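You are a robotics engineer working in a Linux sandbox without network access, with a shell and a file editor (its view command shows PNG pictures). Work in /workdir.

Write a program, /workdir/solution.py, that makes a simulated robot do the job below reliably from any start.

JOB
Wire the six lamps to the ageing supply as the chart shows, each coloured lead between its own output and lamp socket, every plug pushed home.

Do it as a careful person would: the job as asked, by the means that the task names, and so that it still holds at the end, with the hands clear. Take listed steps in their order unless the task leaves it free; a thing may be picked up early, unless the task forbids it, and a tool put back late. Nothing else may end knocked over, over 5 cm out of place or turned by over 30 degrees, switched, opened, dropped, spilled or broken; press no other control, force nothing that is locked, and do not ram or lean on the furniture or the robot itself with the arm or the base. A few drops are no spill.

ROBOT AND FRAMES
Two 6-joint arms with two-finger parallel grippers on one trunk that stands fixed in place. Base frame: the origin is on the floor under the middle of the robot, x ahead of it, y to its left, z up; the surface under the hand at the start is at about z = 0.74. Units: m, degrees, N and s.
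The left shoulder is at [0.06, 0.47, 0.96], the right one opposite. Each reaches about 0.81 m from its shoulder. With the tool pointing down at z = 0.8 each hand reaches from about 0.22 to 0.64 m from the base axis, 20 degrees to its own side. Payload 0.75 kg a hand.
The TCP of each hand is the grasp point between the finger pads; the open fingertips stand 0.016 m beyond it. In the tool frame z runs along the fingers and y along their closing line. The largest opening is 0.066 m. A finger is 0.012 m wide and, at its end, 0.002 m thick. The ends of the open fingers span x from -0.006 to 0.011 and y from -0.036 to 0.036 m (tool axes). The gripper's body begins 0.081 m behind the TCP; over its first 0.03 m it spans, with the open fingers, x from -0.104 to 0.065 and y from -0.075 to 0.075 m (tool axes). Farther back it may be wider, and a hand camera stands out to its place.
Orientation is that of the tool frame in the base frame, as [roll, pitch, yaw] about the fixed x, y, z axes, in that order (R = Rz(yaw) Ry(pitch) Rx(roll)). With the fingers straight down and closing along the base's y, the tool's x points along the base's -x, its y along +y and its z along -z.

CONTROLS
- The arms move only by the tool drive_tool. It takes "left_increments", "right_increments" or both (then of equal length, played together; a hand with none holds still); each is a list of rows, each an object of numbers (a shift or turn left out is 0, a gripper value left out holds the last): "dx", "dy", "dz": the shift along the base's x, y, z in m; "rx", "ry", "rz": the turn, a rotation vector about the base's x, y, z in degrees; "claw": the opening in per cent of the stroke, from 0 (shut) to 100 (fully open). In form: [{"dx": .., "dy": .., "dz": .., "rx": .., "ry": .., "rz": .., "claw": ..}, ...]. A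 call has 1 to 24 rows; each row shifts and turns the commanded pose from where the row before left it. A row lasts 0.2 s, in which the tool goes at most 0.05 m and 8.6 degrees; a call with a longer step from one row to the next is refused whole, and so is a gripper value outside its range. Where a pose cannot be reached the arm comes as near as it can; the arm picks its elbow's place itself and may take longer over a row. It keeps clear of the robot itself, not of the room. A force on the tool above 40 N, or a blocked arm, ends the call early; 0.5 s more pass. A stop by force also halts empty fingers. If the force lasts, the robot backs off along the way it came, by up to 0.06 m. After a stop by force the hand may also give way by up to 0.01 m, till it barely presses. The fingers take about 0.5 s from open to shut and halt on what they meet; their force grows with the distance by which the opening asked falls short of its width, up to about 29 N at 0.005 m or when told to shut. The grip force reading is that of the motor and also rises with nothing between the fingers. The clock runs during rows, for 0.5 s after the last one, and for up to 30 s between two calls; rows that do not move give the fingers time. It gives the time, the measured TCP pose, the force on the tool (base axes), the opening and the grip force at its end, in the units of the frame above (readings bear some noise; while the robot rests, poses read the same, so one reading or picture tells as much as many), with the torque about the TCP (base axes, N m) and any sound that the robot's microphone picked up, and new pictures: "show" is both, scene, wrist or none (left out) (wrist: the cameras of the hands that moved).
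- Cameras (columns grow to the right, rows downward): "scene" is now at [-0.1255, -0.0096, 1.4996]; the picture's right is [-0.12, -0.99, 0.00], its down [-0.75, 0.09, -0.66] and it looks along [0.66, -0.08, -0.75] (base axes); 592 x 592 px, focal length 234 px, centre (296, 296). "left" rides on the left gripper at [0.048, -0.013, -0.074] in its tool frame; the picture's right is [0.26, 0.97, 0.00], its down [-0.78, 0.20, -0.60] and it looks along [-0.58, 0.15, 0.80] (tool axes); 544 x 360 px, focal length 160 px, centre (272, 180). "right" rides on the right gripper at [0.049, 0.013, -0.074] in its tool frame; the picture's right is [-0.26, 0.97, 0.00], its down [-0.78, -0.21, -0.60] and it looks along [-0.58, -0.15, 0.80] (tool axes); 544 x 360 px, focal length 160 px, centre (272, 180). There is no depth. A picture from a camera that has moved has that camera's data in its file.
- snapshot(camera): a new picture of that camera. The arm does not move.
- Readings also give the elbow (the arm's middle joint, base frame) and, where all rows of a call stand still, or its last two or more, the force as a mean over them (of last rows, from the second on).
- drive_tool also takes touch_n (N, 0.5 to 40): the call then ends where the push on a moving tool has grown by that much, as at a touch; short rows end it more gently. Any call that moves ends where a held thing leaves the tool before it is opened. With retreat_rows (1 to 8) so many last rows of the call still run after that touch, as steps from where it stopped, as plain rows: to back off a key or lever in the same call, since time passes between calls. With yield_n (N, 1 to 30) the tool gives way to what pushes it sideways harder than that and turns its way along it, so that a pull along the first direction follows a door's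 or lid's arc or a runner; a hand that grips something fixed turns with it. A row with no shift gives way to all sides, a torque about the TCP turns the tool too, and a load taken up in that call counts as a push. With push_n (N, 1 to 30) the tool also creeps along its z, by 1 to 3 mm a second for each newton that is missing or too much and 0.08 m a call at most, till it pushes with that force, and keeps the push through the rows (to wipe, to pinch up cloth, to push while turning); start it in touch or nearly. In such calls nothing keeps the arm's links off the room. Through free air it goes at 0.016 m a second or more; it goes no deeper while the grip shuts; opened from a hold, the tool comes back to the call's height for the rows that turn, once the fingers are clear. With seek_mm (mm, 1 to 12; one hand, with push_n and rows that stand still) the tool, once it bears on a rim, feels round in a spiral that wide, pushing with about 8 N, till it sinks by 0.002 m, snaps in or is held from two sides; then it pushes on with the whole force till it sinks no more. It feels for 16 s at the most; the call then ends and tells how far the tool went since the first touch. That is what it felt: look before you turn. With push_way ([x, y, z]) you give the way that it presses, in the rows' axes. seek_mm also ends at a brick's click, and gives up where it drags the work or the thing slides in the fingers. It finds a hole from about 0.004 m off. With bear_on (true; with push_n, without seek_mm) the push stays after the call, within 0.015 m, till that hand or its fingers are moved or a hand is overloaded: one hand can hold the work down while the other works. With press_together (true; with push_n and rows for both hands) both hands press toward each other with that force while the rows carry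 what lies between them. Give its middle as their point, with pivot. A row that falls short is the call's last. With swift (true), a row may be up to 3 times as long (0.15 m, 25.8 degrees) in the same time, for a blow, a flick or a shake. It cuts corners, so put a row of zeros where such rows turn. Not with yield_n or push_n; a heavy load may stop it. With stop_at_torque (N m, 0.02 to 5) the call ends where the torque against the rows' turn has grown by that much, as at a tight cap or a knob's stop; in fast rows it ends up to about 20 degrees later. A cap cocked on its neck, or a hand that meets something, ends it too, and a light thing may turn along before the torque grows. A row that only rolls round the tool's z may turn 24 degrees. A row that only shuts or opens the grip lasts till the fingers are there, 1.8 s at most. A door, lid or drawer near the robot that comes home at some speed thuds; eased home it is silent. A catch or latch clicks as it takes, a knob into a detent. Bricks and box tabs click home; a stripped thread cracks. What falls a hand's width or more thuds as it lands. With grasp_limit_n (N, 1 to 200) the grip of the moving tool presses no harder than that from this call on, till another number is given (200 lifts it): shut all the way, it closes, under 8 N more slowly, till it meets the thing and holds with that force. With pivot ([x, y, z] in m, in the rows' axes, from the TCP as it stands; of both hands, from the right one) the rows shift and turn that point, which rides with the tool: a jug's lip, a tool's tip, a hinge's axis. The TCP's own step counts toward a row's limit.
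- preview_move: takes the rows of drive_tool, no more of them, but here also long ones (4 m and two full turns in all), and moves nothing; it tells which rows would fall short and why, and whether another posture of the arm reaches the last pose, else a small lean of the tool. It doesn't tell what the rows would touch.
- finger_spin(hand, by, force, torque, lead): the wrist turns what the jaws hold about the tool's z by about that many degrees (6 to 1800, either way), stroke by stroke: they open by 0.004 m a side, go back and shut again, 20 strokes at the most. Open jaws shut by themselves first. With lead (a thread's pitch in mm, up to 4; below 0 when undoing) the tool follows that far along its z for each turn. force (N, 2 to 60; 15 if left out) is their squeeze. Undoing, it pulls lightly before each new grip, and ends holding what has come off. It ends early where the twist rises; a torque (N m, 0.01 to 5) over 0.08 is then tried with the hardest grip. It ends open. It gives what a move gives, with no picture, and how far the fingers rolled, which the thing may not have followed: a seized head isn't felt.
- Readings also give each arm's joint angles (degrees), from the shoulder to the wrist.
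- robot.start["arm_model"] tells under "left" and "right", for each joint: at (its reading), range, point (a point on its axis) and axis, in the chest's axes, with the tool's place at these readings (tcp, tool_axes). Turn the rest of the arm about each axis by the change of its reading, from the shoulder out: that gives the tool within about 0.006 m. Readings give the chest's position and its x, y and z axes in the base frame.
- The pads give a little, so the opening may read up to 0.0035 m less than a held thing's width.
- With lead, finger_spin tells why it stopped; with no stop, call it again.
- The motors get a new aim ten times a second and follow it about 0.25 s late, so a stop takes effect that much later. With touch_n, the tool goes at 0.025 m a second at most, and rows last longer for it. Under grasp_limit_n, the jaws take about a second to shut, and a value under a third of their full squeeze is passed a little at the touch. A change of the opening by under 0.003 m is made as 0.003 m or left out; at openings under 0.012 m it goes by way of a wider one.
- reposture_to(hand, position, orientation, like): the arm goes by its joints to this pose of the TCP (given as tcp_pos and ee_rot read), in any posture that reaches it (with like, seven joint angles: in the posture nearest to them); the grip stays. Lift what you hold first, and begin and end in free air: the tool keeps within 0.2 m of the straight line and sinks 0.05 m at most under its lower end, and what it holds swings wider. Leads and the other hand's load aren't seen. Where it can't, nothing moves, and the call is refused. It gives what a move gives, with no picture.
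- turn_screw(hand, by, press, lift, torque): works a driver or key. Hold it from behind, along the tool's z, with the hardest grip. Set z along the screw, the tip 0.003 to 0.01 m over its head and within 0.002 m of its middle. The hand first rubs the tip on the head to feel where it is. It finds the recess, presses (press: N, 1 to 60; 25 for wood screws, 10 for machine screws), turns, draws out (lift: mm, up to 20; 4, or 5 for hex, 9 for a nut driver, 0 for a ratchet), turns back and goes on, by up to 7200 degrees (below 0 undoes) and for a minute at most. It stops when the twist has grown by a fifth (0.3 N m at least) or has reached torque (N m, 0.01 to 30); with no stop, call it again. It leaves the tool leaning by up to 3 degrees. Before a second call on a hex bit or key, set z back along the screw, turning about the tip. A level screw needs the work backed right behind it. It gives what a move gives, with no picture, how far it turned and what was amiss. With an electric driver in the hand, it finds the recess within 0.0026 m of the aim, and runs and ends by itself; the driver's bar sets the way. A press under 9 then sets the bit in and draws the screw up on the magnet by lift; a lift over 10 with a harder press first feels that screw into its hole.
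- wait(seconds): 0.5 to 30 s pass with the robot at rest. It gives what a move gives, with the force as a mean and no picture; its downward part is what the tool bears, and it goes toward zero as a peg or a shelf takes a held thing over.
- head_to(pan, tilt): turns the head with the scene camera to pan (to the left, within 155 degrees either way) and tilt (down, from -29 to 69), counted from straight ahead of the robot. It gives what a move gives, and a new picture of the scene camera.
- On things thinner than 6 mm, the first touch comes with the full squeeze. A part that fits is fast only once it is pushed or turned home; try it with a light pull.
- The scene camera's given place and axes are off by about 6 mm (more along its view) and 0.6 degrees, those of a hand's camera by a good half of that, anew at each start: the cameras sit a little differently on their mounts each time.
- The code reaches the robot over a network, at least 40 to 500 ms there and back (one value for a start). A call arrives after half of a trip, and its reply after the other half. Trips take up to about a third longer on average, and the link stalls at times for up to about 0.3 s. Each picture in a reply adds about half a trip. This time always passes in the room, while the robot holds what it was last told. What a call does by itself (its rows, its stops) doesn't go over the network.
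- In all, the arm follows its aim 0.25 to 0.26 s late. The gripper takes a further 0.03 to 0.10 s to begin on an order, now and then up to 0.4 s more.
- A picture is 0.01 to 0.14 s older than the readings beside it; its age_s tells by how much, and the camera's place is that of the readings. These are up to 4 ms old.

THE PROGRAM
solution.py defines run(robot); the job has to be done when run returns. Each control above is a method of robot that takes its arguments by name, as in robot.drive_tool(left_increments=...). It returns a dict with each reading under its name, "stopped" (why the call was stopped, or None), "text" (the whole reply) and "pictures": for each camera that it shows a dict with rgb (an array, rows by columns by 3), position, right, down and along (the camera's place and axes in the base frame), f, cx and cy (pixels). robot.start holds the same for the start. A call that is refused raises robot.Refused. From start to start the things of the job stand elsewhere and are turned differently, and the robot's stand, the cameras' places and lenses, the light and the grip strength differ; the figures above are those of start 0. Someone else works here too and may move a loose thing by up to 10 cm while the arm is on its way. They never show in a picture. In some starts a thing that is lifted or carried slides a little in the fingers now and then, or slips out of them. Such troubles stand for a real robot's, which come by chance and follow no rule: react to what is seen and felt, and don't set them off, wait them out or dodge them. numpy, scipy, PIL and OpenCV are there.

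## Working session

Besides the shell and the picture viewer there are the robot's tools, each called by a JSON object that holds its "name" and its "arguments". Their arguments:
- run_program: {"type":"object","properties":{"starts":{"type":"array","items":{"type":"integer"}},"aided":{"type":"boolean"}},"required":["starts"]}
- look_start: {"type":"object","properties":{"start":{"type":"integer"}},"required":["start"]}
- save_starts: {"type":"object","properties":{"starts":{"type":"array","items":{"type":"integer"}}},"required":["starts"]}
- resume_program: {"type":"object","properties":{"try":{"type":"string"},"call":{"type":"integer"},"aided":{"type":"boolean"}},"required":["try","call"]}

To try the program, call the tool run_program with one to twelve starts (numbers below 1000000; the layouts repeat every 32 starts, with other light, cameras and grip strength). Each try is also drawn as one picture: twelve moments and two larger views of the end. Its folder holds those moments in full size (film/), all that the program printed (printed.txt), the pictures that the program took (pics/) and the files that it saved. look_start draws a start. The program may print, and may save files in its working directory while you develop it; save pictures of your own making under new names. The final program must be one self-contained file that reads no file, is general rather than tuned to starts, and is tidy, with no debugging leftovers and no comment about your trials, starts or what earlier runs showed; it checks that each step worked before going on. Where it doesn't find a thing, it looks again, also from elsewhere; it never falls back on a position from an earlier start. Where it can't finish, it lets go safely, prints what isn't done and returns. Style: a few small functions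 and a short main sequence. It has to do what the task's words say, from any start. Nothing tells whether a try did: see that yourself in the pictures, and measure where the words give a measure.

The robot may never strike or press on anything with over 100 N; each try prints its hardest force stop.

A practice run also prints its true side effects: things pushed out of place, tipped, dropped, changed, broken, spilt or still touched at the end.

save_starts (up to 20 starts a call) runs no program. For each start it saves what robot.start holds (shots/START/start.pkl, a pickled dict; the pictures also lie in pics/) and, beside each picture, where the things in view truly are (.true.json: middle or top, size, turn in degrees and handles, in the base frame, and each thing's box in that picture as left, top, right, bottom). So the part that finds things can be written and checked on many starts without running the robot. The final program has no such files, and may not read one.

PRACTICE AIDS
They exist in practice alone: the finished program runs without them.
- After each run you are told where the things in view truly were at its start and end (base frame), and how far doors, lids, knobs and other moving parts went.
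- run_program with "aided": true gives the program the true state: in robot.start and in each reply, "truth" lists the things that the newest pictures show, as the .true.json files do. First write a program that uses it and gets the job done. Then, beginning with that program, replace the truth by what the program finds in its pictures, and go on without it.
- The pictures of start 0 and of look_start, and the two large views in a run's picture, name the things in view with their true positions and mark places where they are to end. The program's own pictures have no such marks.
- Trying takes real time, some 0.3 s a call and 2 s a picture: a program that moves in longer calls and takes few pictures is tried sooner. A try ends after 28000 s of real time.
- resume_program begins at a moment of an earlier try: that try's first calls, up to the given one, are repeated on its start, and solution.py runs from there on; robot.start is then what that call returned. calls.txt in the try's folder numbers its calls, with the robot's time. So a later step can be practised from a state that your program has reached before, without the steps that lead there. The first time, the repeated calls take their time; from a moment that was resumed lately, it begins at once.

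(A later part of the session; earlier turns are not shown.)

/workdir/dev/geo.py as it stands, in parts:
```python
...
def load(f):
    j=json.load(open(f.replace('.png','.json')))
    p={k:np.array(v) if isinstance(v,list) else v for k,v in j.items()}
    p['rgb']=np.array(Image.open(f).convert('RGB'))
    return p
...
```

```bash
cd /workdir && cat exp/common.py exp/e5.py dev/hook.py dev/lib.py dev/show.py dev/t5.py build.sh
```

```text
def setup(robot, names=('left', 'right')):
    arms = {n: Arm(robot, n, robot.start) for n in ('left', 'right')}
    for a in arms.values():
        a.move(tool_pose((0.36, a.side * 0.5, 0.26)))
    r = robot.head_to(pan=0, tilt=50)
    scene = View(r['pictures']['scene'])
    station = locate_station(scene)
    say('station', station[:3, 3] * 1000, np.degrees(rotvec(station[:3, :3])))
    note('station', station)
    for a in arms.values():
        a.base = np.linalg.inv(station); a.fixed_at = a.pose
    for n in names:
        a = arms[n]; s = a.side
        home = a.pose
        a.move(tool_pose((-0.12, s * 0.15, 0.18), -10 * s, 45))
        v = a.look(); v.pose = a.mount
        ok = fit_mount(v, a.opening)
        say('mount', ok, (v.pose - a.mount)[:3, 3] * 1000)
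        a.mount = v.pose
        a.calibrate(a.look())
        for p, hd, tilt in (((-0.10, s * 0.02, 0.14), -15, 55), ((-0.10, s * 0.3, 0.18), -20, 40), ((-0.06, s * 0.25, 0.13), -10, 45)):
            a.move(tool_pose(p, hd * s, tilt)); a.calibrate(a.look())
        say('errors', np.degrees(a.errors[:6]), a.errors[6:9] * 1000, np.degrees(a.errors[9:15]))
        a.home = home
        a.move(home)
    return arms, scene, station, r

def true_plugs(r, station):
    out = {}
    for t in r['truth']:
        if 'plug' in t['name']:
            out.setdefault(t['name'].split()[0], []).append(apply(np.linalg.inv(station), t['centre']))
    return out

def hold_pose(tilt=25): return tool_pose((-18.5 * MM, 0, 13 * MM), 0, tilt)
def state(a, tag=''):
    r = a.reply; n = a.name
    say(tag, 'F', np.array(r[n + '_contact_force']), 'T', np.array(r[n + '_wrist_torque']), 'w', r[n + '_grip_width'], 'ff', r[n + '_finger_force'], 'stop', r['stopped'], 'snd', r.get('sound'))
def pm(p): return np.r_[p[:3, 3] * 1000, np.degrees(rotvec(p[:3, :3]))]
ON_BENCH = spread(np.array([5, 5, 1.5]), np.array([5, 3, 10]))
def locate(a, col, guess):
    v = a.look(); a.calibrate(v)
    c = [(s - 5 * np.linalg.norm(middle_of(p) - middle_of(guess)), p) for s, p in search_plugs(v, col)]
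    p, share = fit_plug(v, col, max(c, key=lambda c: c[0])[1], ON_BENCH)
    say('plug', pm(p), share)
    return p
def flat(p):
    return frame(p[:3, 3]) @ turned('z', heading_of(p))
def pick(a, col, guess, tilt=25):
    a.move(shifted(flat(guess) @ hold_pose(tilt), z=0.10), shifted(flat(guess) @ hold_pose(tilt), z=0.05))
    a.grip(28 * MM)
    p = locate(a, col, guess)
    g = flat(p) @ hold_pose(tilt)
    a.move(shifted(g, z=0.018)); a.settle(shifted(g, z=0.016), 1.5 * MM)
    p = locate(a, col, p)
    g = flat(p) @ hold_pose(tilt)
    a.move(shifted(g, z=0.003), stride=0.006); a.settle(g, 0.8 * MM); state(a, 'down')
    p = locate(a, col, p)
    a.grip(0); state(a, 'shut')
    held = np.linalg.inv(a.pose) @ p
    v = a.look()
    a.move(shifted(a.pose, z=0.04)); state(a, 'lifted')
    return in_hand(a, col, np.linalg.inv(hold_pose(tilt)))
def in_hand(a, col, held):
    v = a.look(); a.calibrate(v)
    p, share = fit_plug(v, col, a.pose @ held, spread(np.array([2, 0.5, 1.5]), np.array([2, 5, 1.5])))
    held = np.linalg.inv(a.pose) @ p
    say('held', pm(hold_pose() @ held), share)
    return held
def seat(name, x=0.0, lean=0.0): return frame((x, SOCKET_Y[name], SOCKET_Z)) @ turned('x', lean)

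STIFF = np.array([60, 290, 250, 35, 110, 30.])
def row_of(step):
    return dict(zip(ROW_KEYS, np.r_[step[:3], np.degrees(step[3:])].tolist()))
def push(a, S, held, top=24, log=True):
    inv = np.linalg.inv(held)
    def rel(): return np.linalg.inv(S) @ a.pose @ held
    aim = a.chain(a.q + a.lag)[0]
    f = 0; x = rel()[0, 3]
    for k in range(22):
        q = a.joints_for(shifted(S, x + 0.002) @ inv, a.q)[0]
        way = np.sign(a.joints_for(shifted(S, x + 0.01) @ inv, a.q)[0] - q)
        J = a.chain(q)[1]
        lever = np.cross(held[:3, 3] @ a.pose[:3, :3].T, [1, 0, 0])
        new = a.chain(q + way * a.friction + J.T @ np.r_[1, 0, 0, lever] * f / STIFF)[0]
        a.drive([row_of(gap(aim, new)), {}]); aim = new
        if log: state(a, (f, np.round(pm(rel()), 1)))
        if a.reply['stopped']: break
        if f >= top and rel()[0, 3] - x < 0.0003: break
        if rel()[0, 3] - x < 0.001: f = min(f + 3, top)
        x = rel()[0, 3]
    new = a.chain(a.q)[0]
    a.drive([row_of(gap(aim, new) / 2)] * 2); a.lag = np.zeros(6); state(a, ('relaxed', np.round(pm(rel()), 1)))
def plug_in(a, col, guess, name, lean=0, off=(0, 0)):
    say('=========', a.name, col, name, lean, off)
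    held = pick(a, col, guess)
    S = shifted(seat(name, 0, lean), 0, off[0] * MM, off[1] * MM)
    a.move(shifted(S, -0.08, z=0.02) @ np.linalg.inv(held))
    held = in_hand(a, col, held)
    a.move(shifted(S, -0.035) @ np.linalg.inv(held))
    held = in_hand(a, col, held)
    a.move(shifted(S, -0.018) @ np.linalg.inv(held), stride=0.005); a.settle(shifted(S, -0.015) @ np.linalg.inv(held), 1.0 * MM)
    push(a, S, held)
    held = in_hand(a, col, held)
    a.grip(24 * MM); state(a)
    a.move(shifted(a.pose, x=-0.01, z=0.025))
    v = a.look(); a.calibrate(v)
    p, share = fit_plug(v, col, seat(name, 0, lean), spread(np.array([4, .3, .3]), np.array([8, 1, 1])))
    say('seated', pm(np.linalg.inv(seat(name)) @ p), share, [t['centre'] for t in a.reply.get('truth', []) if t['name'] == col + ' plug'])
    a.move(shifted(a.pose, x=-0.06, z=0.07))
def scene_plugs(robot, arms, station, col):
    for a in arms.values():
        if np.linalg.norm(gap(a.pose, a.home)[:3]) > 0.03: a.move(a.home)
    v = View(robot.snapshot(camera='scene')['pictures']['scene'], arms['left'].scene)
    return sorted([p for s, p in search_plugs(v, col) if s > 0.6 and p[0, 3] < -0.03], key=lambda p: p[0, 3])

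def run(robot):
    arms, scene, station, r = setup(robot)
    arms['left'].scene = scene.pose
    for n, col, name, lean, off in (('left', 'yellow', 'B', 0, (0, 0)), ('right', 'green', 'D', 0, (0, 0)), ('left', 'blue', 'C', 0, (0, 0)), ('right', 'white', 'F', 0, (0, 0)), ('left', 'yellow', '1', -15, (0, 0)), ('right', 'green', '3', 15, (0, 0))):
        plug_in(arms[n], col, scene_plugs(robot, arms, station, col)[0], name, lean, off)

# ---- development logging
import pickle as _pickle, traceback as _tb, time as _time
_LOG = []
_NOTES = []
_COUNT = {}
class _Spy:
    def __init__(s, robot):
        s._r = robot; s.Refused = robot.Refused; s.start = robot.start; s._keep('start', {}, robot.start)
    def _keep(s, name, kw, r):
        k = {a: b for a, b in r.items() if a != 'pictures'}
        k['pictures'] = {}
        for c, p in (r.get('pictures') or {}).items():
            _COUNT[c] = _COUNT.get(c, -1) + 1
            p['index'] = (c, _COUNT[c]); _COUNT['last'] = p['index']
            k['pictures'][c] = {a: b for a, b in p.items() if a != 'rgb'}
        _LOG.append((name, kw, k))
    def __getattr__(s, name):
        f = getattr(s._r, name)
        def call(**kw):
            r = f(**kw); s._keep(name, kw, r); return r
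        return call
def say(*a):
    with np.printoptions(precision=2, suppress=True, linewidth=200):
        print(f'[{len(_LOG) - 1}]', *a)
def note(kind, *a):
    if kind == 'calibrate':
        arm, view, expected, shows, found, good = a
        g = gap(expected, view.pose)
        say('cal', arm.name, _COUNT['last'][1], shows.sum(), found.sum(), good, g[:3] * 1000, np.degrees(g[3:]))
        _NOTES.append((kind, _COUNT['last'], dict(pose=view.pose, expected=expected, shows=shows, found=found, tool=arm.pose, q=arm.q, mount=arm.mount, opening=arm.opening)))
    else:
        _NOTES.append((kind, _COUNT['last'], a[0]))
_run = run
def run(robot):
    spy = _Spy(robot)
    try:
        _run(spy)
    except Exception:
        _tb.print_exc(file=__import__('sys').stdout)
    finally:
        _pickle.dump((_LOG, _NOTES), open('log.pkl', 'wb'))
import sys, glob, pickle, numpy as np
from PIL import Image
sys.path.insert(0,'/workdir/dev')
from zoom import zoom, stack
np.set_printoptions(precision=2,suppress=True,linewidth=180)
exec(''.join(open(f).read() for f in sorted(glob.glob('/workdir/src/*.py'))))
def note(*a): pass
def say(*a): print(*a)
class Run:
    def __init__(s,n):
        s.dir=glob.glob(f'/workdir/runs/{int(n):03d}_*')[0]
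        s.log,s.notes=pickle.load(open(s.dir+'/log.pkl','rb'))
        s.files={c:sorted(glob.glob(f'{s.dir}/pics/*_{c}.png'),key=lambda f:int(f.split('/')[-1].split('_')[0])) for c in ('left','right','scene')}
        s.pics={p['index']:p for _,_,r in s.log for p in r['pictures'].values()}
        s.call={p['index']:i for i,(_,_,r) in enumerate(s.log) for p in r['pictures'].values()}
    def pic(s,ix):
        p=dict(s.pics[ix]); p['rgb']=np.array(Image.open(s.files[ix[0]][ix[1]]).convert('RGB')); return p
    def view(s,ix,pose=None): return View(s.pic(ix),pose)
def dots(view,pix,ok=None,sc=3,box=None,flip=True,rad=1.3,gamma=1):
    rgb=(255*(view.rgb/255)**gamma).astype('u1')
    im=cv2.resize(rgb,None,fx=sc,fy=sc,interpolation=cv2.INTER_CUBIC)
    ok=np.ones(len(pix),bool) if ok is None else ok
    for (u,v),o in zip(pix,ok):
        if abs(u)<1e4 and abs(v)<1e4: cv2.circle(im,(int(u*sc*16-8),int(v*sc*16-8)),int(rad*16),(0,255,0) if o else (255,0,255),-1,cv2.LINE_AA,4)
    im=Image.fromarray(im)
    if box: im=im.crop([int(b*sc) for b in box])
    return im.rotate(180) if flip else im
class FakeRobot:
    def __init__(s,R):
        s.start=dict(R.log[0][2]); s.start['pictures']={c:R.pic((c,0)) for c in R.log[0][2]['pictures']}
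def joint_moves(R,name):
    """per drive call: index, q before, commanded dq, actual dq"""
    a=Arm(FakeRobot(R),name,R.log[0][2]); out=[]
    for i,(n,kw,r) in enumerate(R.log[1:],1):
        q0=a.q.copy()
        if name+'_tcp_pos' in r: a.read(r)
        rows=kw.get(name+'_increments')
        if rows:
            p=a.chain(q0)[0]; q=q0
            for w in rows:
                st=np.array([w.get(k,0) for k in ROW_KEYS],float); st[3:]=np.radians(st[3:]); p=nudged(p,st); q=a.solve(p,q)[0]
            out.append((i,np.degrees(q0),np.degrees(q-q0),np.degrees(a.q-q0),len(rows)))
    return out
"""show.py RUN cols scale [first last] : hand pictures with the plug fits drawn"""
from lib import *
from PIL import ImageDraw
R=Run(sys.argv[1]); cols=int(sys.argv[2]); sc=float(sys.argv[3]); lo,hi=int(sys.argv[4]),int(sys.argv[5])
box=[int(b) for b in sys.argv[6].split(',')] if len(sys.argv)>6 else (0,0,544,360)
ims=[]
for ix,call in sorted(R.call.items(),key=lambda t:t[1]):
    if not lo<=call<=hi or ix[0]=='scene': continue
    v=R.view(ix); px=[np.zeros((0,2))]; ok=[np.zeros(0,bool)]; txt=f'{call} {ix}'
    for kind,i,d in R.notes:
        if i!=ix: continue
        if kind=='fit':
            v.pose=d['pose']; p=v.project(apply(d['plug'],np.r_[plug_outline(v,d['plug'])[0],[[PIN,0,0]]])); px.append(p); ok.append(np.ones(len(p),bool)); txt+=f" {d['colour']} {d['share']:.2f}"
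        if kind=='calibrate':
            p=v.project(FRONT_POINTS[d['shows']],d['pose']); px.append(p); ok.append(d['found'][d['shows']])
    im=dots(v,np.vstack(px),np.concatenate(ok),sc=sc,box=box,rad=0.4*sc**.7); ImageDraw.Draw(im).text((3,3),txt,fill=(255,255,0)); ims.append(im)
stack(ims,cols); print(len(ims))
from lib import *
import json,time
ST=pickle.load(open('stations.pkl','rb'))
for n in range(32):
    st=pickle.load(open(f'/workdir/shots/{n}/start.pkl','rb'))
    v=View(st['pictures']['scene'],ST[n][1]); S=np.linalg.inv(v.pose@np.linalg.inv(v.stated))
    T=json.load(open(f'/workdir/shots/{n}/pics/000_scene.true.json'))['things']
    line=''; t0=time.time()
    for col in HUES:
        P=[apply(np.linalg.inv(ST[n][0]),t['centre']) for t in T if t['name']==col+' plug']
        F=search_plugs(v,col)
        line+=' |'+col[0]
        for s,p in F[:3]:
            d=min([np.linalg.norm(middle_of(p)[:2]-q[:2]) for q in P]+[9])
            line+=f" {s:.2f}({heading_of(p):.0f}){'*' if d<0.02 else ''}"
    print(n,line)
print(time.time()-t0)
#!/bin/bash
# usage: build.sh [experiment file]  (dev build with logging)
cd /workdir; cat src/*.py exp/common.py $1 dev/hook.py > solution.py; python3 -c "import ast;ast.parse(open('solution.py').read())"
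```

View /workdir/start0/pics/000_scene.png

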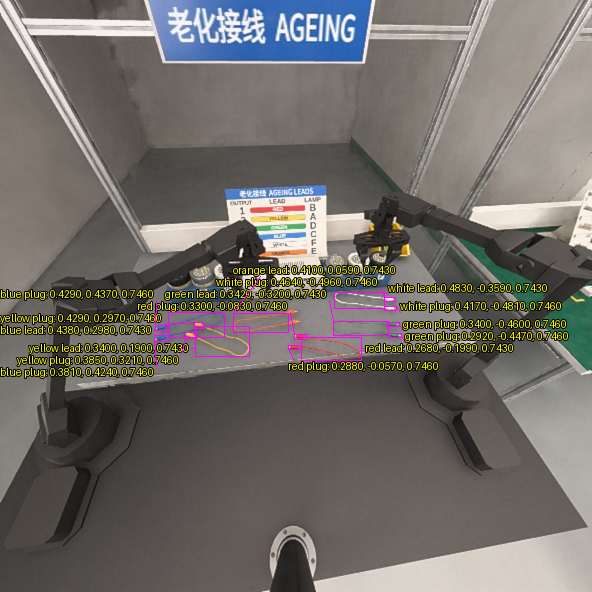

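```bash
cd /workdir && cat shots/0/pics/000_scene.true.json | head -c 5000; ls runs runs/011*; cat runs/011*/printed.txt | head -150; cat dev/zoom.py dev/mont.py
```

```text
{"time_s": 0.0, "things": [{"name": "red lead", "centre": [0.268, -0.199, 0.743], "corners": [[0.213, -0.275, 0.741], [0.245, -0.289, 0.742], [0.323, -0.109, 0.746], [0.285, -0.083, 0.746]], "top_z": 0.747, "box": [301, 337, 361, 360]}, {"name": "red plug", "centre": [0.288, -0.057, 0.746], "size": [0.013, 0.013, 0.038], "yaw": -13.0, "tilt": 90, "foot_top_z": [0.74, 0.753], "box": [288, 345, 301, 349]}, {"name": "red plug", "centre": [0.33, -0.083, 0.746], "size": [0.013, 0.013, 0.038], "yaw": -44.0, "tilt": 90, "foot_top_z": [0.74, 0.753], "box": [294, 334, 306, 339]}, {"name": "yellow lead", "centre": [0.34, 0.19, 0.743], "corners": [[0.278, 0.125, 0.742], [0.309, 0.102, 0.742], [0.416, 0.274, 0.746], [0.372, 0.298, 0.746]], "top_z": 0.747, "box": [195, 326, 249, 356]}, {"name": "yellow plug", "centre": [0.385, 0.321, 0.746], "size": [0.013, 0.013, 0.038], "yaw": -155.0, "tilt": 90, "foot_top_z": [0.74, 0.753], "box": [185, 332, 196, 338]}, {"name": "yellow plug", "centre": [0.429, 0.297, 0.746], "size": [0.013, 0.013, 0.038], "yaw": 76.0, "tilt": 90, "foot_top_z": [0.74, 0.753], "box": [194, 322, 203, 328]}, {"name": "green lead", "centre": [0.342, -0.32, 0.743], "corners": [[0.298, -0.421, 0.746], [0.344, -0.434, 0.746], [0.377, -0.236, 0.742], [0.341, -0.227, 0.742]], "top_z": 0.747, "box": [333, 321, 388, 335]}, {"name": "green plug", "centre": [0.292, -0.447, 0.746], "size": [0.013, 0.013, 0.038], "yaw": -101.0, "tilt": 90, "foot_top_z": [0.74, 0.753], "box": [388, 333, 401, 337]}, {"name": "green plug", "centre": [0.34, -0.46, 0.746], "size": [0.013, 0.013, 0.038], "yaw": 36.0, "tilt": 90,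 "foot_top_z": [0.74, 0.753], "box": [386, 322, 399, 326]}, {"name": "blue lead", "centre": [0.438, 0.298, 0.743], "corners": [[0.387, 0.398, 0.746], [0.446, 0.205, 0.742], [0.476, 0.217, 0.742], [0.436, 0.411, 0.746]], "top_z": 0.747, "box": [168, 312, 224, 337]}, {"name": "blue plug", "centre": [0.381, 0.424, 0.746], "size": [0.013, 0.013, 0.038], "yaw": -21.0, "tilt": 90, "foot_top_z": [0.74, 0.753], "box": [154, 335, 168, 341]}, {"name": "blue plug", "centre": [0.429, 0.437, 0.746], "size": [0.013, 0.013, 0.038], "yaw": -138.0, "tilt": 90, "foot_top_z": [0.74, 0.753], "box": [155, 325, 168, 330]}, {"name": "white lead", "centre": [0.483, -0.359, 0.743], "corners": [[0.425, -0.455, 0.746], [0.473, -0.471, 0.746], [0.532, -0.284, 0.742], [0.494, -0.268, 0.742]], "top_z": 0.747, "box": [334, 292, 384, 308]}, {"name": "white plug", "centre": [0.417, -0.481, 0.746], "size": [0.013, 0.013, 0.038], "yaw": -128.0, "tilt": 90, "foot_top_z": [0.74, 0.753], "box": [384, 306, 396, 310]}, {"name": "white plug", "centre": [0.464, -0.496, 0.746], "size": [0.013, 0.013, 0.038], "yaw": -86.0, "tilt": 90, "foot_top_z": [0.74, 0.753], "box": [384, 297, 395, 301]}, {"name": "orange lead", "centre": [0.41, 0.059, 0.743], "corners": [[0.388, 0.151, 0.742], [0.393, -0.053, 0.746], [0.443, -0.049, 0.746], [0.424, 0.151, 0.742]], "top_z": 0.747, "box": [233, 313, 288, 332]}]}runs:
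003_start3
004_start0
005_start0
006_start0
007_start0
008_start0
009_start0
010_start0
011_start0

runs/011_start0:
calls.txt
film
film.png
log.pkl
pics
printed.txt
solution.py
[3] station [550. -40. 740.] [0. 0. 0.]
[5] mount True [-1.58 -1.28  1.58]
[6] cal left 2 393 392 True [13.01  7.32 -1.42] [-0.28 -1.12  1.02]
[8] cal left 3 419 415 True [-2.17 -0.1  -0.59] [-0.21  0.   -0.21]
[10] cal left 4 453 446 True [-1.41 -0.84 -0.15] [-0.45  0.52  0.28]
[12] cal left 5 307 306 True [2.51 0.35 0.23] [ 0.67 -0.42 -0.08]
[12] errors [ 0.24  0.26  0.37 -1.51  1.19  2.71] [13.32  8.56  1.17] [ 0.04 -0.06 -0.31 -0.39 -0.45 -0.34]
[15] mount True [-0.88  2.59 -1.63]
[16] cal right 2 436 435 True [ 9.04 17.4  -1.46] [-0.82 -2.06  1.37]
[18] cal right 3 414 412 True [-1.87 -0.26 -0.41] [ 0.3  -0.06 -0.06]
[20] cal right 4 438 436 True [-1.87  1.12 -0.01] [ 0.23 -0.1  -0.63]
[22] cal right 5 298 297 True [ 0.96 -0.35 -0.03] [-0.52 -0.22  0.25]
[22] errors [ 0.41  0.58 -0.29 -3.27  0.19  1.87] [ 5.6  12.01 -0.54] [-0.07 -0.03  0.31 -0.56  0.06  0.04]
[24] ========= left yellow B 0 (0, 0)
[27] cal left 6 45 35 True [ 0.27 -0.39  0.25] [-0.09 -0.09 -0.05]
[27] plug [-151.65  379.83    6.65    0.62    0.23   60.69] 0.9629629629629629
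[29] settle [ 0.05  0.43 -0.73  0.35  0.14 -0.14]
[30] cal left 7 23 13 False [ 0.04  0.03 -0.17] [-0.02  0.01  0.  ]
[30] plug [-151.54  379.86    6.49    0.83    0.56   61.23] 0.9058823529411765
[32] settle [-0.56  1.64 -0.26  0.04  0.09 -0.26]
[33] settle [-0.25  0.34  0.34  0.11  0.01 -0.37]
[33] down F [ 6.  -5.8 -5.9] T [0.26 0.08 0.04] w 0.0281 ff 0.0 stop None snd None
[34] cal left 8 8 7 False [0.09 0.12 0.15] [-0.   -0.02  0.02]
[34] plug [-150.42  383.35    4.26    5.42    3.5    59.87] 0.7349397590361446
[35] shut F [ 5.3 -4.7  0.7] T [0.14 0.1  0.16] w 0.0119 ff 29.0 stop None snd None
[37] lifted F [-0.5  0.2 -6.9] T [-0.19 -0.14 -0.12] w 0.0119 ff 28.6 stop None snd None
[38] cal left 10 50 26 True [ 0.21 -0.03  0.28] [-0.05 -0.06  0.01]
[38] held [ 1.11 -0.71  0.02  1.32 -1.22 -1.31] 0.868421052631579
[40] cal left 11 70 67 True [0.51 0.25 0.18] [-0.11 -0.01  0.13]
[40] held [ 1.48 -1.16  0.1   1.97 -2.6  -2.12] 0.8717948717948718
[42] cal left 12 55 43 True [ 0.34  0.12 -0.21] [ 0.04 -0.03 -0.03]
[42] held [ 0.12 -0.92  0.88  2.37 -1.43 -1.18] 0.8717948717948718
[44] settle [-1.74  1.13 -2.11  0.01  0.56  0.02]
[45] settle [ 4.23 -2.5   2.73 -0.2  -0.54  0.  ]
[46] settle [-0.97  0.06 -1.09 -0.26 -0.06  0.68]
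[47] settle [-0.71 -0.24  0.32  0.3   0.22 -0.33]
[48] (0, array([-13.4,   0.7,  -0.1,   0.1,   0.1,   0.2])) F [-7.6  3.9  1.4] T [-0.16 -0.22 -0.12] w 0.0119 ff 29.7 stop None snd None
[49] (3, array([-10.3,   5. ,   0.6,   0.3,  -0. ,   0.6])) F [-4.6  2.4  2.6] T [0.12 0.25 0.18] w 0.0119 ff 28.8 stop None snd None
[50] (3, array([-9.6,  3.9, -1.1,  0.3,  0.3,  0.6])) F [-14.8   6.1   4.4] T [-0.16 -0.22 -0.11] w 0.0119 ff 29.1 stop None snd None
[51] (6, array([-9.6,  3.7, -1.2,  0.2,  0.6,  0.6])) F [-18.4   6.5   3.4] T [-0.04 -0.1  -0.07] w 0.0119 ff 29.5 stop None snd None
[52] (9, array([-9.4,  3.9, -1.3,  0.2,  0.6,  0.7])) F [-21.    5.1   6.2] T [0.06 0.17 0.06] w 0.0119 ff 28.8 stop None snd None
[53] (12, array([-9.2,  3.7, -1.5,  0.2,  0.6,  0.8])) F [-26.    5.3   8.8] T [-0.19  0.07  0.18] w 0.0119 ff 29.1 stop None snd None
[54] (15, array([-9.2,  3.8, -1.5,  0.4,  0.7,  0.5])) F [-30.7   6.2   6.2] T [-0.2   0.05  0.07] w 0.0119 ff 28.9 stop None snd None
[55] (18, array([-9.2,  3.7, -1.5,  0.4,  0.7,  0.4])) F [-33.8   6.3   7.3] T [-0.16  0.16  0.05] w 0.0119 ff 28.9 stop None snd None
[56] (21, array([-9. ,  3.7, -1.6,  0.5,  0.7,  0.3])) F [-37.7   7.    6. ] T [-0.12  0.1  -0.01] w 0.0119 ff 28.7 stop None snd None
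[57] (24, array([-8.6,  2.9, -2.1,  0.6,  0.8,  0.3])) F [-0.1 -0.5  0. ] T [ 0.01 -0.01  0.  ] w 0.0119 ff 29.1 stop stopped in row 2 (left hand): the force on the tool passed its limit at 40 N (the readings are from after the stop); the commanded pose is now the measured one snd None
[58] ('relaxed', array([-40.7, -25.8, -13.8,   1.4,   4.1,  -2.4])) F [1.5 0.  2.3] T [-0.11 -0.23 -0.13] w 0.0119 ff 28.8 stop None snd None
[59] cal left 13 46 44 True [-0.07  0.    0.  ] [ 0.03 -0.   -0.02]
[59] held [-1.8  -0.75  1.49  2.58 -2.14 -0.14] 0.9302325581395349
[60]  F [-0.8  0.1  3.6] T [ 0.09 -0.01 -0.08] w 0.024 ff 0.1 stop None snd None
[62] cal left 14 81 81 True [-0.65  0.51 -0.15] [ 0.06 -0.02 -0.  ]
[62] seated [-5.66  0.17  0.04 -7.41  0.   -0.12] 0.15789473684210525 [[0.489, 0.246, 0.75], [0.436, 0.3, 0.746]]
[65] ========= right green D 0 (0, 0)
[68] cal right 6 0 0 False [0. 0. 0.] [0. 0. 0.]
[68] plug [-252.93 -407.1     5.3    -0.61    1.85 -104.39] 0.9230769230769231
[70] settle [-0.41 -0.77  1.16 -0.01  0.12 -0.17]
[71] cal right 7 0 0 False [0. 0. 0.] [0. 0. 0.]
[71] plug [-253.23 -406.88    4.53   -0.89    2.33 -104.91] 0.9024390243902439
[73] settle [-0.4   0.27  0.69 -0.02 -0.13  0.2 ]
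[74] settle [-0.38  0.19  0.46 -0.14  0.23 -0.05]
[74] down F [ 6.6  3.4 -6.1] T [-0.18  0.23 -0.08] w 0.0281 ff 0.1 stop None snd None
[75] cal right 8 0 0 False [0. 0. 0.] [0. 0. 0.]
[75] plug [-253.71 -407.61    4.17   -4.84    3.85 -104.51] 0.7380952380952381
[76] shut F [5.8 3.4 0.5] T [-0.21  0.18 -0.03] w 0.0119 ff 28.6 stop None snd None
[78] lifted F [-1.3 -0.6 -6.9] T [ 0.15 -0.25  0.11] w 0.0119 ff 29.4 stop None snd None
[79] cal right 10 0 0 False [0. 0. 0.] [0. 0. 0.]
[79] held [ 1.42 -0.14 -0.41 -0.17  0.83  0.13] 0.8181818181818182
[81] cal right 11 114 99 True [0.71 0.19 1.16] [ 0.45 -0.08 -0.2 ]
[81] held [ 1.93 -0.11 -0.73 -0.18 -2.13  0.  ] 0.8648648648648649
[83] cal right 12 119 111 True [-0.05  0.39  0.04] [-0.19  0.01  0.04]
[83] held [ 1.13 -0.13  0.04  1.01 -3.04  0.06] 0.868421052631579
[85] settle [-0.11  0.05  0.76  0.02 -0.04  0.09]
[86] (0, array([-13.1,   0.6,  -0.1,  -0.1,   0.1,  -0.1])) F [-9.9 -4.9  1.7] T [ 0.12 -0.25  0.13] w 0.0119 ff 29.0 stop None snd None
[87] (0, array([-10.7,   0.2,  -0.2,  -0.1,   0.1,  -0.1])) F [-9.1 -3.8  1.6] T [ 0.14 -0.25  0.12] w 0.0119 ff 29.0 stop None snd None
[88] (0, array([-8.8, -0.1, -1. , -0.2,  0.3,  0.1])) F [-6.3 -2.5  1.3] T [-0.05 -0.01  0.03] w 0.0119 ff 29.3 stop None snd None
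[89] (0, array([-8.8,  0. , -0.8, -0.2,  0.5, -0. ])) F [-16.3  -6.4   7.1] T [ 0.13 -0.29  0.06] w 0.0119 ff 29.6 stop None snd None
[90] (3, array([-5. , -0.1, -0.3,  0.1,  0.3, -0.1])) F [-3.6  0.9  3.2] T [-0.1   0.39 -0.17] w 0.0119 ff 28.4 stop None snd None
[91] (3, array([-4.8, -0.2, -0.4,  0.1,  0.3,  0. ])) F [-18.   -6.2   4.5] T [ 0.11 -0.21  0.07] w 0.0119 ff 28.6 stop None snd None
[92] (6, array([-4. , -0.2, -0.7, -0.1,  0.5,  0.1])) F [-21.8  -6.9   5.7] T [ 0.12 -0.24  0.08] w 0.0119 ff 29.4 stop None snd None
[93] (9, array([-3.3, -0.2, -0.7, -0.3,  0.4,  0.1])) F [-23.2  -5.3   6.4] T [-0.1   0.15  0.  ] w 0.0119 ff 28.9 stop None snd None
[94] (12, array([ 0.2, -0.3, -0.5, -0.3,  0.1,  0.5])) F [-18.8  -3.3  -0.3] T [-0.04  0.44 -0.1 ] w 0.0119 ff 29.2 stop None snd None
[95] (12, array([ 0.8, -0.4, -1. , -0.4,  0.5,  0.6])) F [-29.2  -6.    3.7] T [ 0.19 -0.31  0.08] w 0.0119 ff 28.9 stop None snd None
[96] (15, array([ 1.3, -0.3, -1.4, -0.6,  0.6,  0.1])) F [-32.8  -7.3   5.4] T [ 0.32  0.02 -0.05] w 0.0119 ff 29.3 stop None snd None
[97] (18, array([ 1.4, -0.4, -1.6, -0.7,  0.6,  0.5])) F [-33.5  -5.3   4.9] T [0.06 0.08 0.04] w 0.0119 ff 28.5 stop None snd None
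[98] (21, array([ 1.4, -0.4, -1.5, -0.7,  0.7,  0.4])) F [-4.3 -2.2  3.5] T [ 0.14 -0.37  0.08] w 0.0119 ff 28.6 stop stopped in row 2 (right hand): the force on the tool passed its limit at 40 N (the readings are from after the stop); the commanded pose is now the measured one snd None
[99] ('relaxed', array([-21.4,  19.3,  -9.4,  -1.3,   3.5,   1.5])) F [1.2 1.4 2.6] T [ 0.07 -0.24  0.1 ] w 0.0121 ff 28.9 stop None snd None
[100] cal right 13 134 12 False [-0.04  0.01 -0.16] [ 0.04  0.01 -0.  ]
[100] held [-0.74 -0.54  2.5   0.94 -6.74 -1.87] 0.7857142857142857
[101]  F [-0.7 -0.8  2.7] T [ 0.2  -0.22  0.05] w 0.024 ff 0.1 stop None snd None
[103] cal right 14 126 117 True [-1.22  0.16  0.01] [-0.2   0.1   0.04]
[103] seated [0. 0. 0. 0. 0. 0.] 0.0 [[0.504, -0.258, 0.748], [0.342, -0.433, 0.746]]
[106] ========= left blue C 0 (0, 0)
[109] cal left 15 0 0 False [0. 0. 0.] [0. 0. 0.]
[109] plug [-162.41  482.52    7.36   -1.49    2.38  103.45] 0.9518072289156626
[111] cal left 16 0 0 False [0. 0. 0.] [0. 0. 0.]
[111] plug [-163.02  483.6     6.8     2.21    0.26  103.08] 0.9285714285714286
[113] settle [ 0.82  0.27  0.15  0.29 -0.52  0.09]
[114] settle [-1.1  -0.87  0.02 -0.06  0.02 -0.26]
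[115] settle [-0.85  0.69 -0.07 -0.07  0.08 -0.05]
[116] settle [ 0.64  0.26  0.82 -0.04  0.08  0.16]
[117] settle [ 1.24  0.05  0.17 -0.12 -0.05 -0.01]
[118] settle [-1.45  0.24 -1.37 -0.06  0.12 -0.22]
[118] down F [-3.1  1.  -5.2] T [-0.14 -0.2  -0.08] w 0.0279 ff 0.1 stop None snd None
[119] cal left 17 0 0 False [0. 0. 0.] [0. 0. 0.]
[119] plug [-163.99  485.63    4.73    3.26    1.84  102.47] 0.7831325301204819
[120] shut F [ 3.3 -2.5  0. ] T [0.23 0.18 0.01] w 0.0119 ff 28.6 stop None snd None
[122] lifted F [ 3.1 -0.8 -6.1] T [-0.1  -0.22 -0.09] w 0.0119 ff 28.6 stop None snd None
[123] cal left 19 0 0 False [0. 0. 0.] [0. 0. 0.]
[123] held [-0.01 -0.61 -2.06  0.18  1.28 -0.43] 0.8536585365853658
[125] cal left 20 117 104 True [-0.11 -0.29  0.12] [-0.18 -0.    0.05]
[125] held [ 0.15 -0.63 -1.94  0.31 -0.84 -0.4 ] 0.7441860465116279
[127] cal left 21 112 103 True [ 0.24  0.18 -0.34] [ 0.02 -0.02  0.01]
[127] held [-0.09 -0.54 -1.69 -0.23 -0.54  0.08] 0.7857142857142857
[129] settle [ 0.71  0.47  1.02 -0.03  0.03  0.11]
[130] settle [-3.1   0.65 -1.63  0.34  0.36 -0.15]
[131] settle [ 0.07 -1.81  1.43 -0.17 -0.09  0.01]
[132] settle [ 0.12  1.04 -0.21  0.02  0.12 -0.08]
[133] settle [ 0.71  0.16  0.22 -0.09 -0.16  0.03]
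[134] (0, array([-15.3,   1.2,  -0.7,   0.1,   0.3,   0. ])) F [-8.   5.3  2.1] T [0.23 0.11 0.05] w 0.0119 ff 28.8 stop None snd None
[135] (3, array([-10.2,   3.6,   1.1,  -0.1,   0.1,   0.2])) F [-12.    6.9   3.4] T [-0.05 -0.06 -0.1 ] w 0.0119 ff 28.9 stop None snd None
[136] (3, array([-8.7,  0.1,  0.1, -0.2,  0.3, -0.1])) F [-13.2   7.4   1.9] T [-0.16 -0.17 -0.11] w 0.0119 ff 29.1 stop None snd None
[137] (3, array([-7.5,  0.1, -0.2, -0.2,  0.3, -0.1])) F [-14.9   8.6   4.5] T [-0.15 -0.17 -0.09] w 0.0119 ff 29.2 stop None snd None
[138] (3, array([-7.2,  0.1, -0.3, -0.1,  0.5,  0.1])) F [-17.8  10.1   5.9] T [-0.07 -0.2  -0.07] w 0.0119 ff 28.8 stop None snd None
[139] (6, array([-5.8,  0.3, -0.3,  0.2,  0.2, -0.1])) F [-18.7   8.2   4.6] T [-0.19  0.13  0.09] w 0.0119 ff 29.0 stop None snd None
[140] (6, array([-5.5,  0.3, -0.3,  0.2,  0.2,  0. ])) F [-19.9   8.8   5.8] T [-0.26 -0.01  0.01] w 0.0119 ff 28.6 stop None snd None
[141] (9, array([-5.1,  0.7,  0. ,  0.4,  0.2, -0.2])) F [-20.9   7.3   4.3] T [ 0.    0.08 -0.06] w 0.0119 ff 29.2 stop None snd None
[142] (12, array([-1.4,  0.7, -0.1,  0.5, -0.4, -0.7])) F [-17.3   3.7   0.4] T [0.01 0.44 0.16] w 0.0119 ff 28.9 stop None snd None
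[143] (12, array([-0.5,  0.1, -0.4,  0.5, -0.2, -0.3])) F [-26.8   9.5   4.7] T [-0.11  0.04 -0.13] w 0.0119 ff 28.7 stop None snd None
[144] (15, array([-0.2,  0.1, -0.4,  0.5,  0.2, -0.2])) F [-29.1   6.9   5.6] T [0.25 0.29 0.07] w 0.0119 ff 29.5 stop None snd None
[145] (18, array([ 0. ,  0.2, -0.5,  0.4,  0.2, -0.1])) F [-35.1   9.9   6.5] T [-0.4   0.35  0.13] w 0.0119 ff 28.6 stop None snd None
[146] (21, array([-0. , -0.3, -0.1,  0.5,  0.2, -0.2])) F [ 1.3 -1.6  4.7] T [ 0.02 -0.2   0.02] w 0.0119 ff 28.9 stop stopped in row 2 (left hand): the force on the tool passed its limit at 40 N (the readings are from after the stop); the commanded pose is now the measured one snd None
[147] ('relaxed', array([-48. , -52. ,  -7.9,   0.4,   3.2,  -4.8])) F [-0.9 -3.   4.2] T [0.37 0.01 0.05] w 0.0121 ff 29.2 stop None snd None
[148] cal left 22 149 52 False [-0.52  0.22  0.75] [ 0.01 -0.06  0.16]
[148] held [-0.27 -0.52 -0.63 -0.09 -4.58  0.64] 0.8913043478260869
[149]  F [ 1.1 -1.1 -0.7] T [ 0.14  0.04 -0.04] w 0.024 ff 0.1 stop None snd None
[151] cal left 23 129 114 True [-0.62  0.38 -0.24] [0.13 0.04 0.05]
[151] seated [0. 0. 0. 0. 0. 0.] 0.0 [[0.488, 0.158, 0.749], [0.43, 0.433, 0.746]]
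[154] ========= right white F 0 (0, 0)
[157] cal right 15 0 0 False [0. 0. 0.] [0. 0. 0.]
[157] plug [-305.99 -608.97    6.5    -0.      0.    -22.5 ] 0.0
[159] settle [ -4.73  22.89 -14.44   0.12  -0.42  29.85]
[160] settle [ -4.6   22.77 -14.36   0.13  -0.44  29.82]
[161] settle [ -4.32  23.02 -14.12  -0.09  -0.25  30.12]
[162] settle [ -4.11  22.94 -14.02   0.02  -0.37  29.7 ]
[163] settle [ -4.01  22.76 -14.01   0.01  -0.38  29.7 ]
[164] settle [ -3.81  22.63 -13.93   0.01  -0.39  29.71]
[165] cal right 16 0 0 False [0. 0. 0.] [0. 0. 0.]
[165] plug [-348.74 -579.5     6.5     0.      0.     30.  ] 0.0
[168] settle [-174.56   89.79    1.61   -0.13   -9.58 -125.18]
[169] settle [-172.02   89.1     1.91    0.13   -8.78 -124.22]
from PIL import Image, ImageDraw
import numpy as np
def zoom(f,box,sc,gamma=1,grid=20):
    im=Image.open(f).convert('RGB') if isinstance(f,str) else Image.fromarray(f)
    im=im.crop(box).resize((int((box[2]-box[0])*sc),int((box[3]-box[1])*sc)),Image.BICUBIC)
    if gamma!=1: im=Image.fromarray((255*(np.array(im)/255)**gamma).astype('u1'))
    d=ImageDraw.Draw(im)
    if grid:
      for x in range((box[0]//grid+1)*grid,box[2],grid):
        d.text(((x-box[0])*sc+2,0),str(x),fill=(255,0,0))
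        for y in range((box[1]//grid+1)*grid,box[3],grid):
            X,Y=(x-box[0])*sc,(y-box[1])*sc; d.line((X-2,Y,X+2,Y),fill=(255,0,0)); d.line((X,Y-2,X,Y+2),fill=(255,0,0))
      for y in range((box[1]//grid+1)*grid,box[3],grid): d.text((0,(y-box[1])*sc-5),str(y),fill=(255,0,0))
    return im
def stack(ims,cols,out='/tmp/a.png'):
    w=max(i.width for i in ims);h=max(i.height for i in ims)
    W=Image.new('RGB',(w*cols,h*((len(ims)+cols-1)//cols)))
    for k,i in enumerate(ims): W.paste(i,(w*(k%cols),h*(k//cols)))
    W.save(out)
import sys
from PIL import Image, ImageDraw
def mont(files, out, cols=2, scale=1.5, crop=None, rot=True):
    ims=[]
    for f in files:
        im=Image.open(f).convert('RGB')
        if crop: im=im.crop(crop)
        if rot and 'scene' not in f and 'film' not in f: im=im.rotate(180)
        im=im.resize((int(im.width*scale),int(im.height*scale)),Image.LANCZOS)
        ImageDraw.Draw(im).text((3,3),f.split('/')[-1],fill=(255,255,0))
        ims.append(im)
    w=max(i.width for i in ims);h=max(i.height for i in ims)
    W=Image.new('RGB',(w*cols,h*((len(ims)+cols-1)//cols)))
    for k,i in enumerate(ims): W.paste(i,(w*(k%cols),h*(k//cols)))
    W.save(out)
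if __name__=='__main__':
    d=sys.argv[1]; cols=int(sys.argv[2]); sc=float(sys.argv[3])
    import glob
    fs=[]
    for n in sys.argv[4:]:
        fs+=sorted(glob.glob(f'{d}/pics/{n}*.png'))
    mont(fs,'/tmp/m.png',cols,sc)
```

View /workdir/runs/011_start0/film.png

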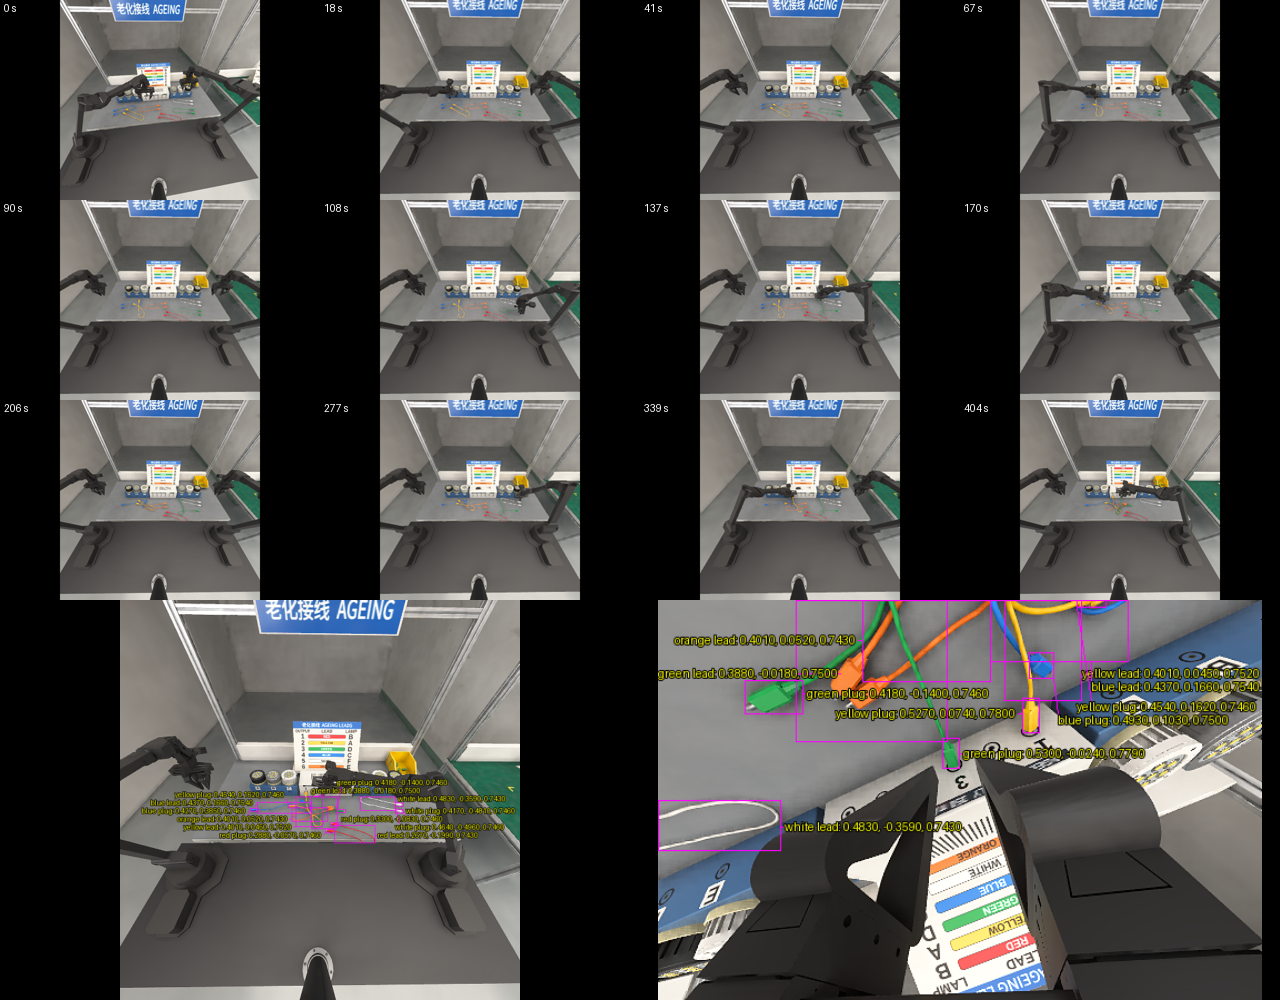

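```bash
cd /workdir/dev && python3 show.py 11 3 1.1 24 63; ls ../runs/011_start0/film; python3 -c "
import pickle
s=pickle.load(open('/workdir/shots/0/start.pkl','rb'))
print(s.keys()); print(s['arm_model'])"
```

```text
9
00_0s.png
01_18s.png
02_41s.png
03_67s.png
04_90s.png
05_108s.png
06_137s.png
07_170s.png
08_206s.png
09_277s.png
10_339s.png
11_404s.png
dict_keys(['stopped', 'text', 'clock', 'left_tcp_pos', 'left_ee_rot', 'left_contact_force', 'left_wrist_torque', 'left_grip_width', 'left_finger_force', 'left_joint angles', 'left_elbow', 'right_tcp_pos', 'right_ee_rot', 'right_contact_force', 'right_wrist_torque', 'right_grip_width', 'right_finger_force', 'right_joint angles', 'right_elbow', 'chest position', 'chest axes', 'head pan, tilt', 'pictures', 'arm_model'])
{'left': {'at': [55.58, 33.1, 0.0, 53.96, 0.01, 93.97, 55.23], 'range': [[-175.0, 175.0], [-104.0, 70.0], [0.0, 0.0], [2.0, 178.0], [-175.0, 175.0], [-105.0, 126.0], [-175.0, 175.0]], 'point': [[0.06, 0.47, -0.0481], [0.06, 0.47, 0.0], [0.06, 0.47, 0.0], [0.1808, 0.2937, 0.2188], [0.2937, 0.1289, 0.229], [0.3502, 0.0466, 0.2342], [0.3491, 0.0481, 0.1294]], 'axis': [[0.0, 0.0, -1.0], [0.8249, 0.5653, 0.0], [0.0, 0.0, 0.0], [0.8249, 0.5653, 0.0], [-0.5646, 0.8238, -0.0512], [0.8249, 0.5653, -0.0001], [0.0103, -0.0148, 0.9998]], 'slides': [False, False, False, False, False, False, False], 'tcp': [0.3482, 0.0495, 0.0344], 'tool_axes': [[-0.9999, 0.0052, 0.0096], [0.0054, 0.9999, 0.0148], [-0.0095, 0.0148, -0.9998]]}, 'right': {'at': [23.52, 1.41, 0.0, 95.37, 0.18, 84.03, 23.31], 'range': [[-175.0, 175.0], [-104.0, 70.0], [0.0, 0.0], [2.0, 178.0], [-175.0, 175.0], [-105.0, 126.0], [-175.0, 175.0]], 'point': [[0.06, -0.47, -0.048], [0.06, -0.47, 0.0], [0.06, -0.47, 0.0], [0.1214, -0.4433, 0.2984], [0.3035, -0.364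, 0.2748], [0.3945, -0.3244, 0.263], [0.393, -0.3247, 0.1583]], 'axis': [[0.0, 0.0, 1.0], [-0.399, 0.9169, 0.0], [0.0, 0.0, 0.0], [-0.399, 0.9169, 0.0], [0.9105, 0.3963, -0.1181], [-0.3987, 0.9171, 0.0031], [-0.0142, -0.0029, -0.9999]], 'slides': [False, False, False, False, False, False, False], 'tcp': [0.3918, -0.325, 0.0633], 'tool_axes': [[-0.9999, -0.0024, 0.0134], [-0.0024, 1.0, -0.0028], [-0.0134, -0.0029, -0.9999]]}}
```

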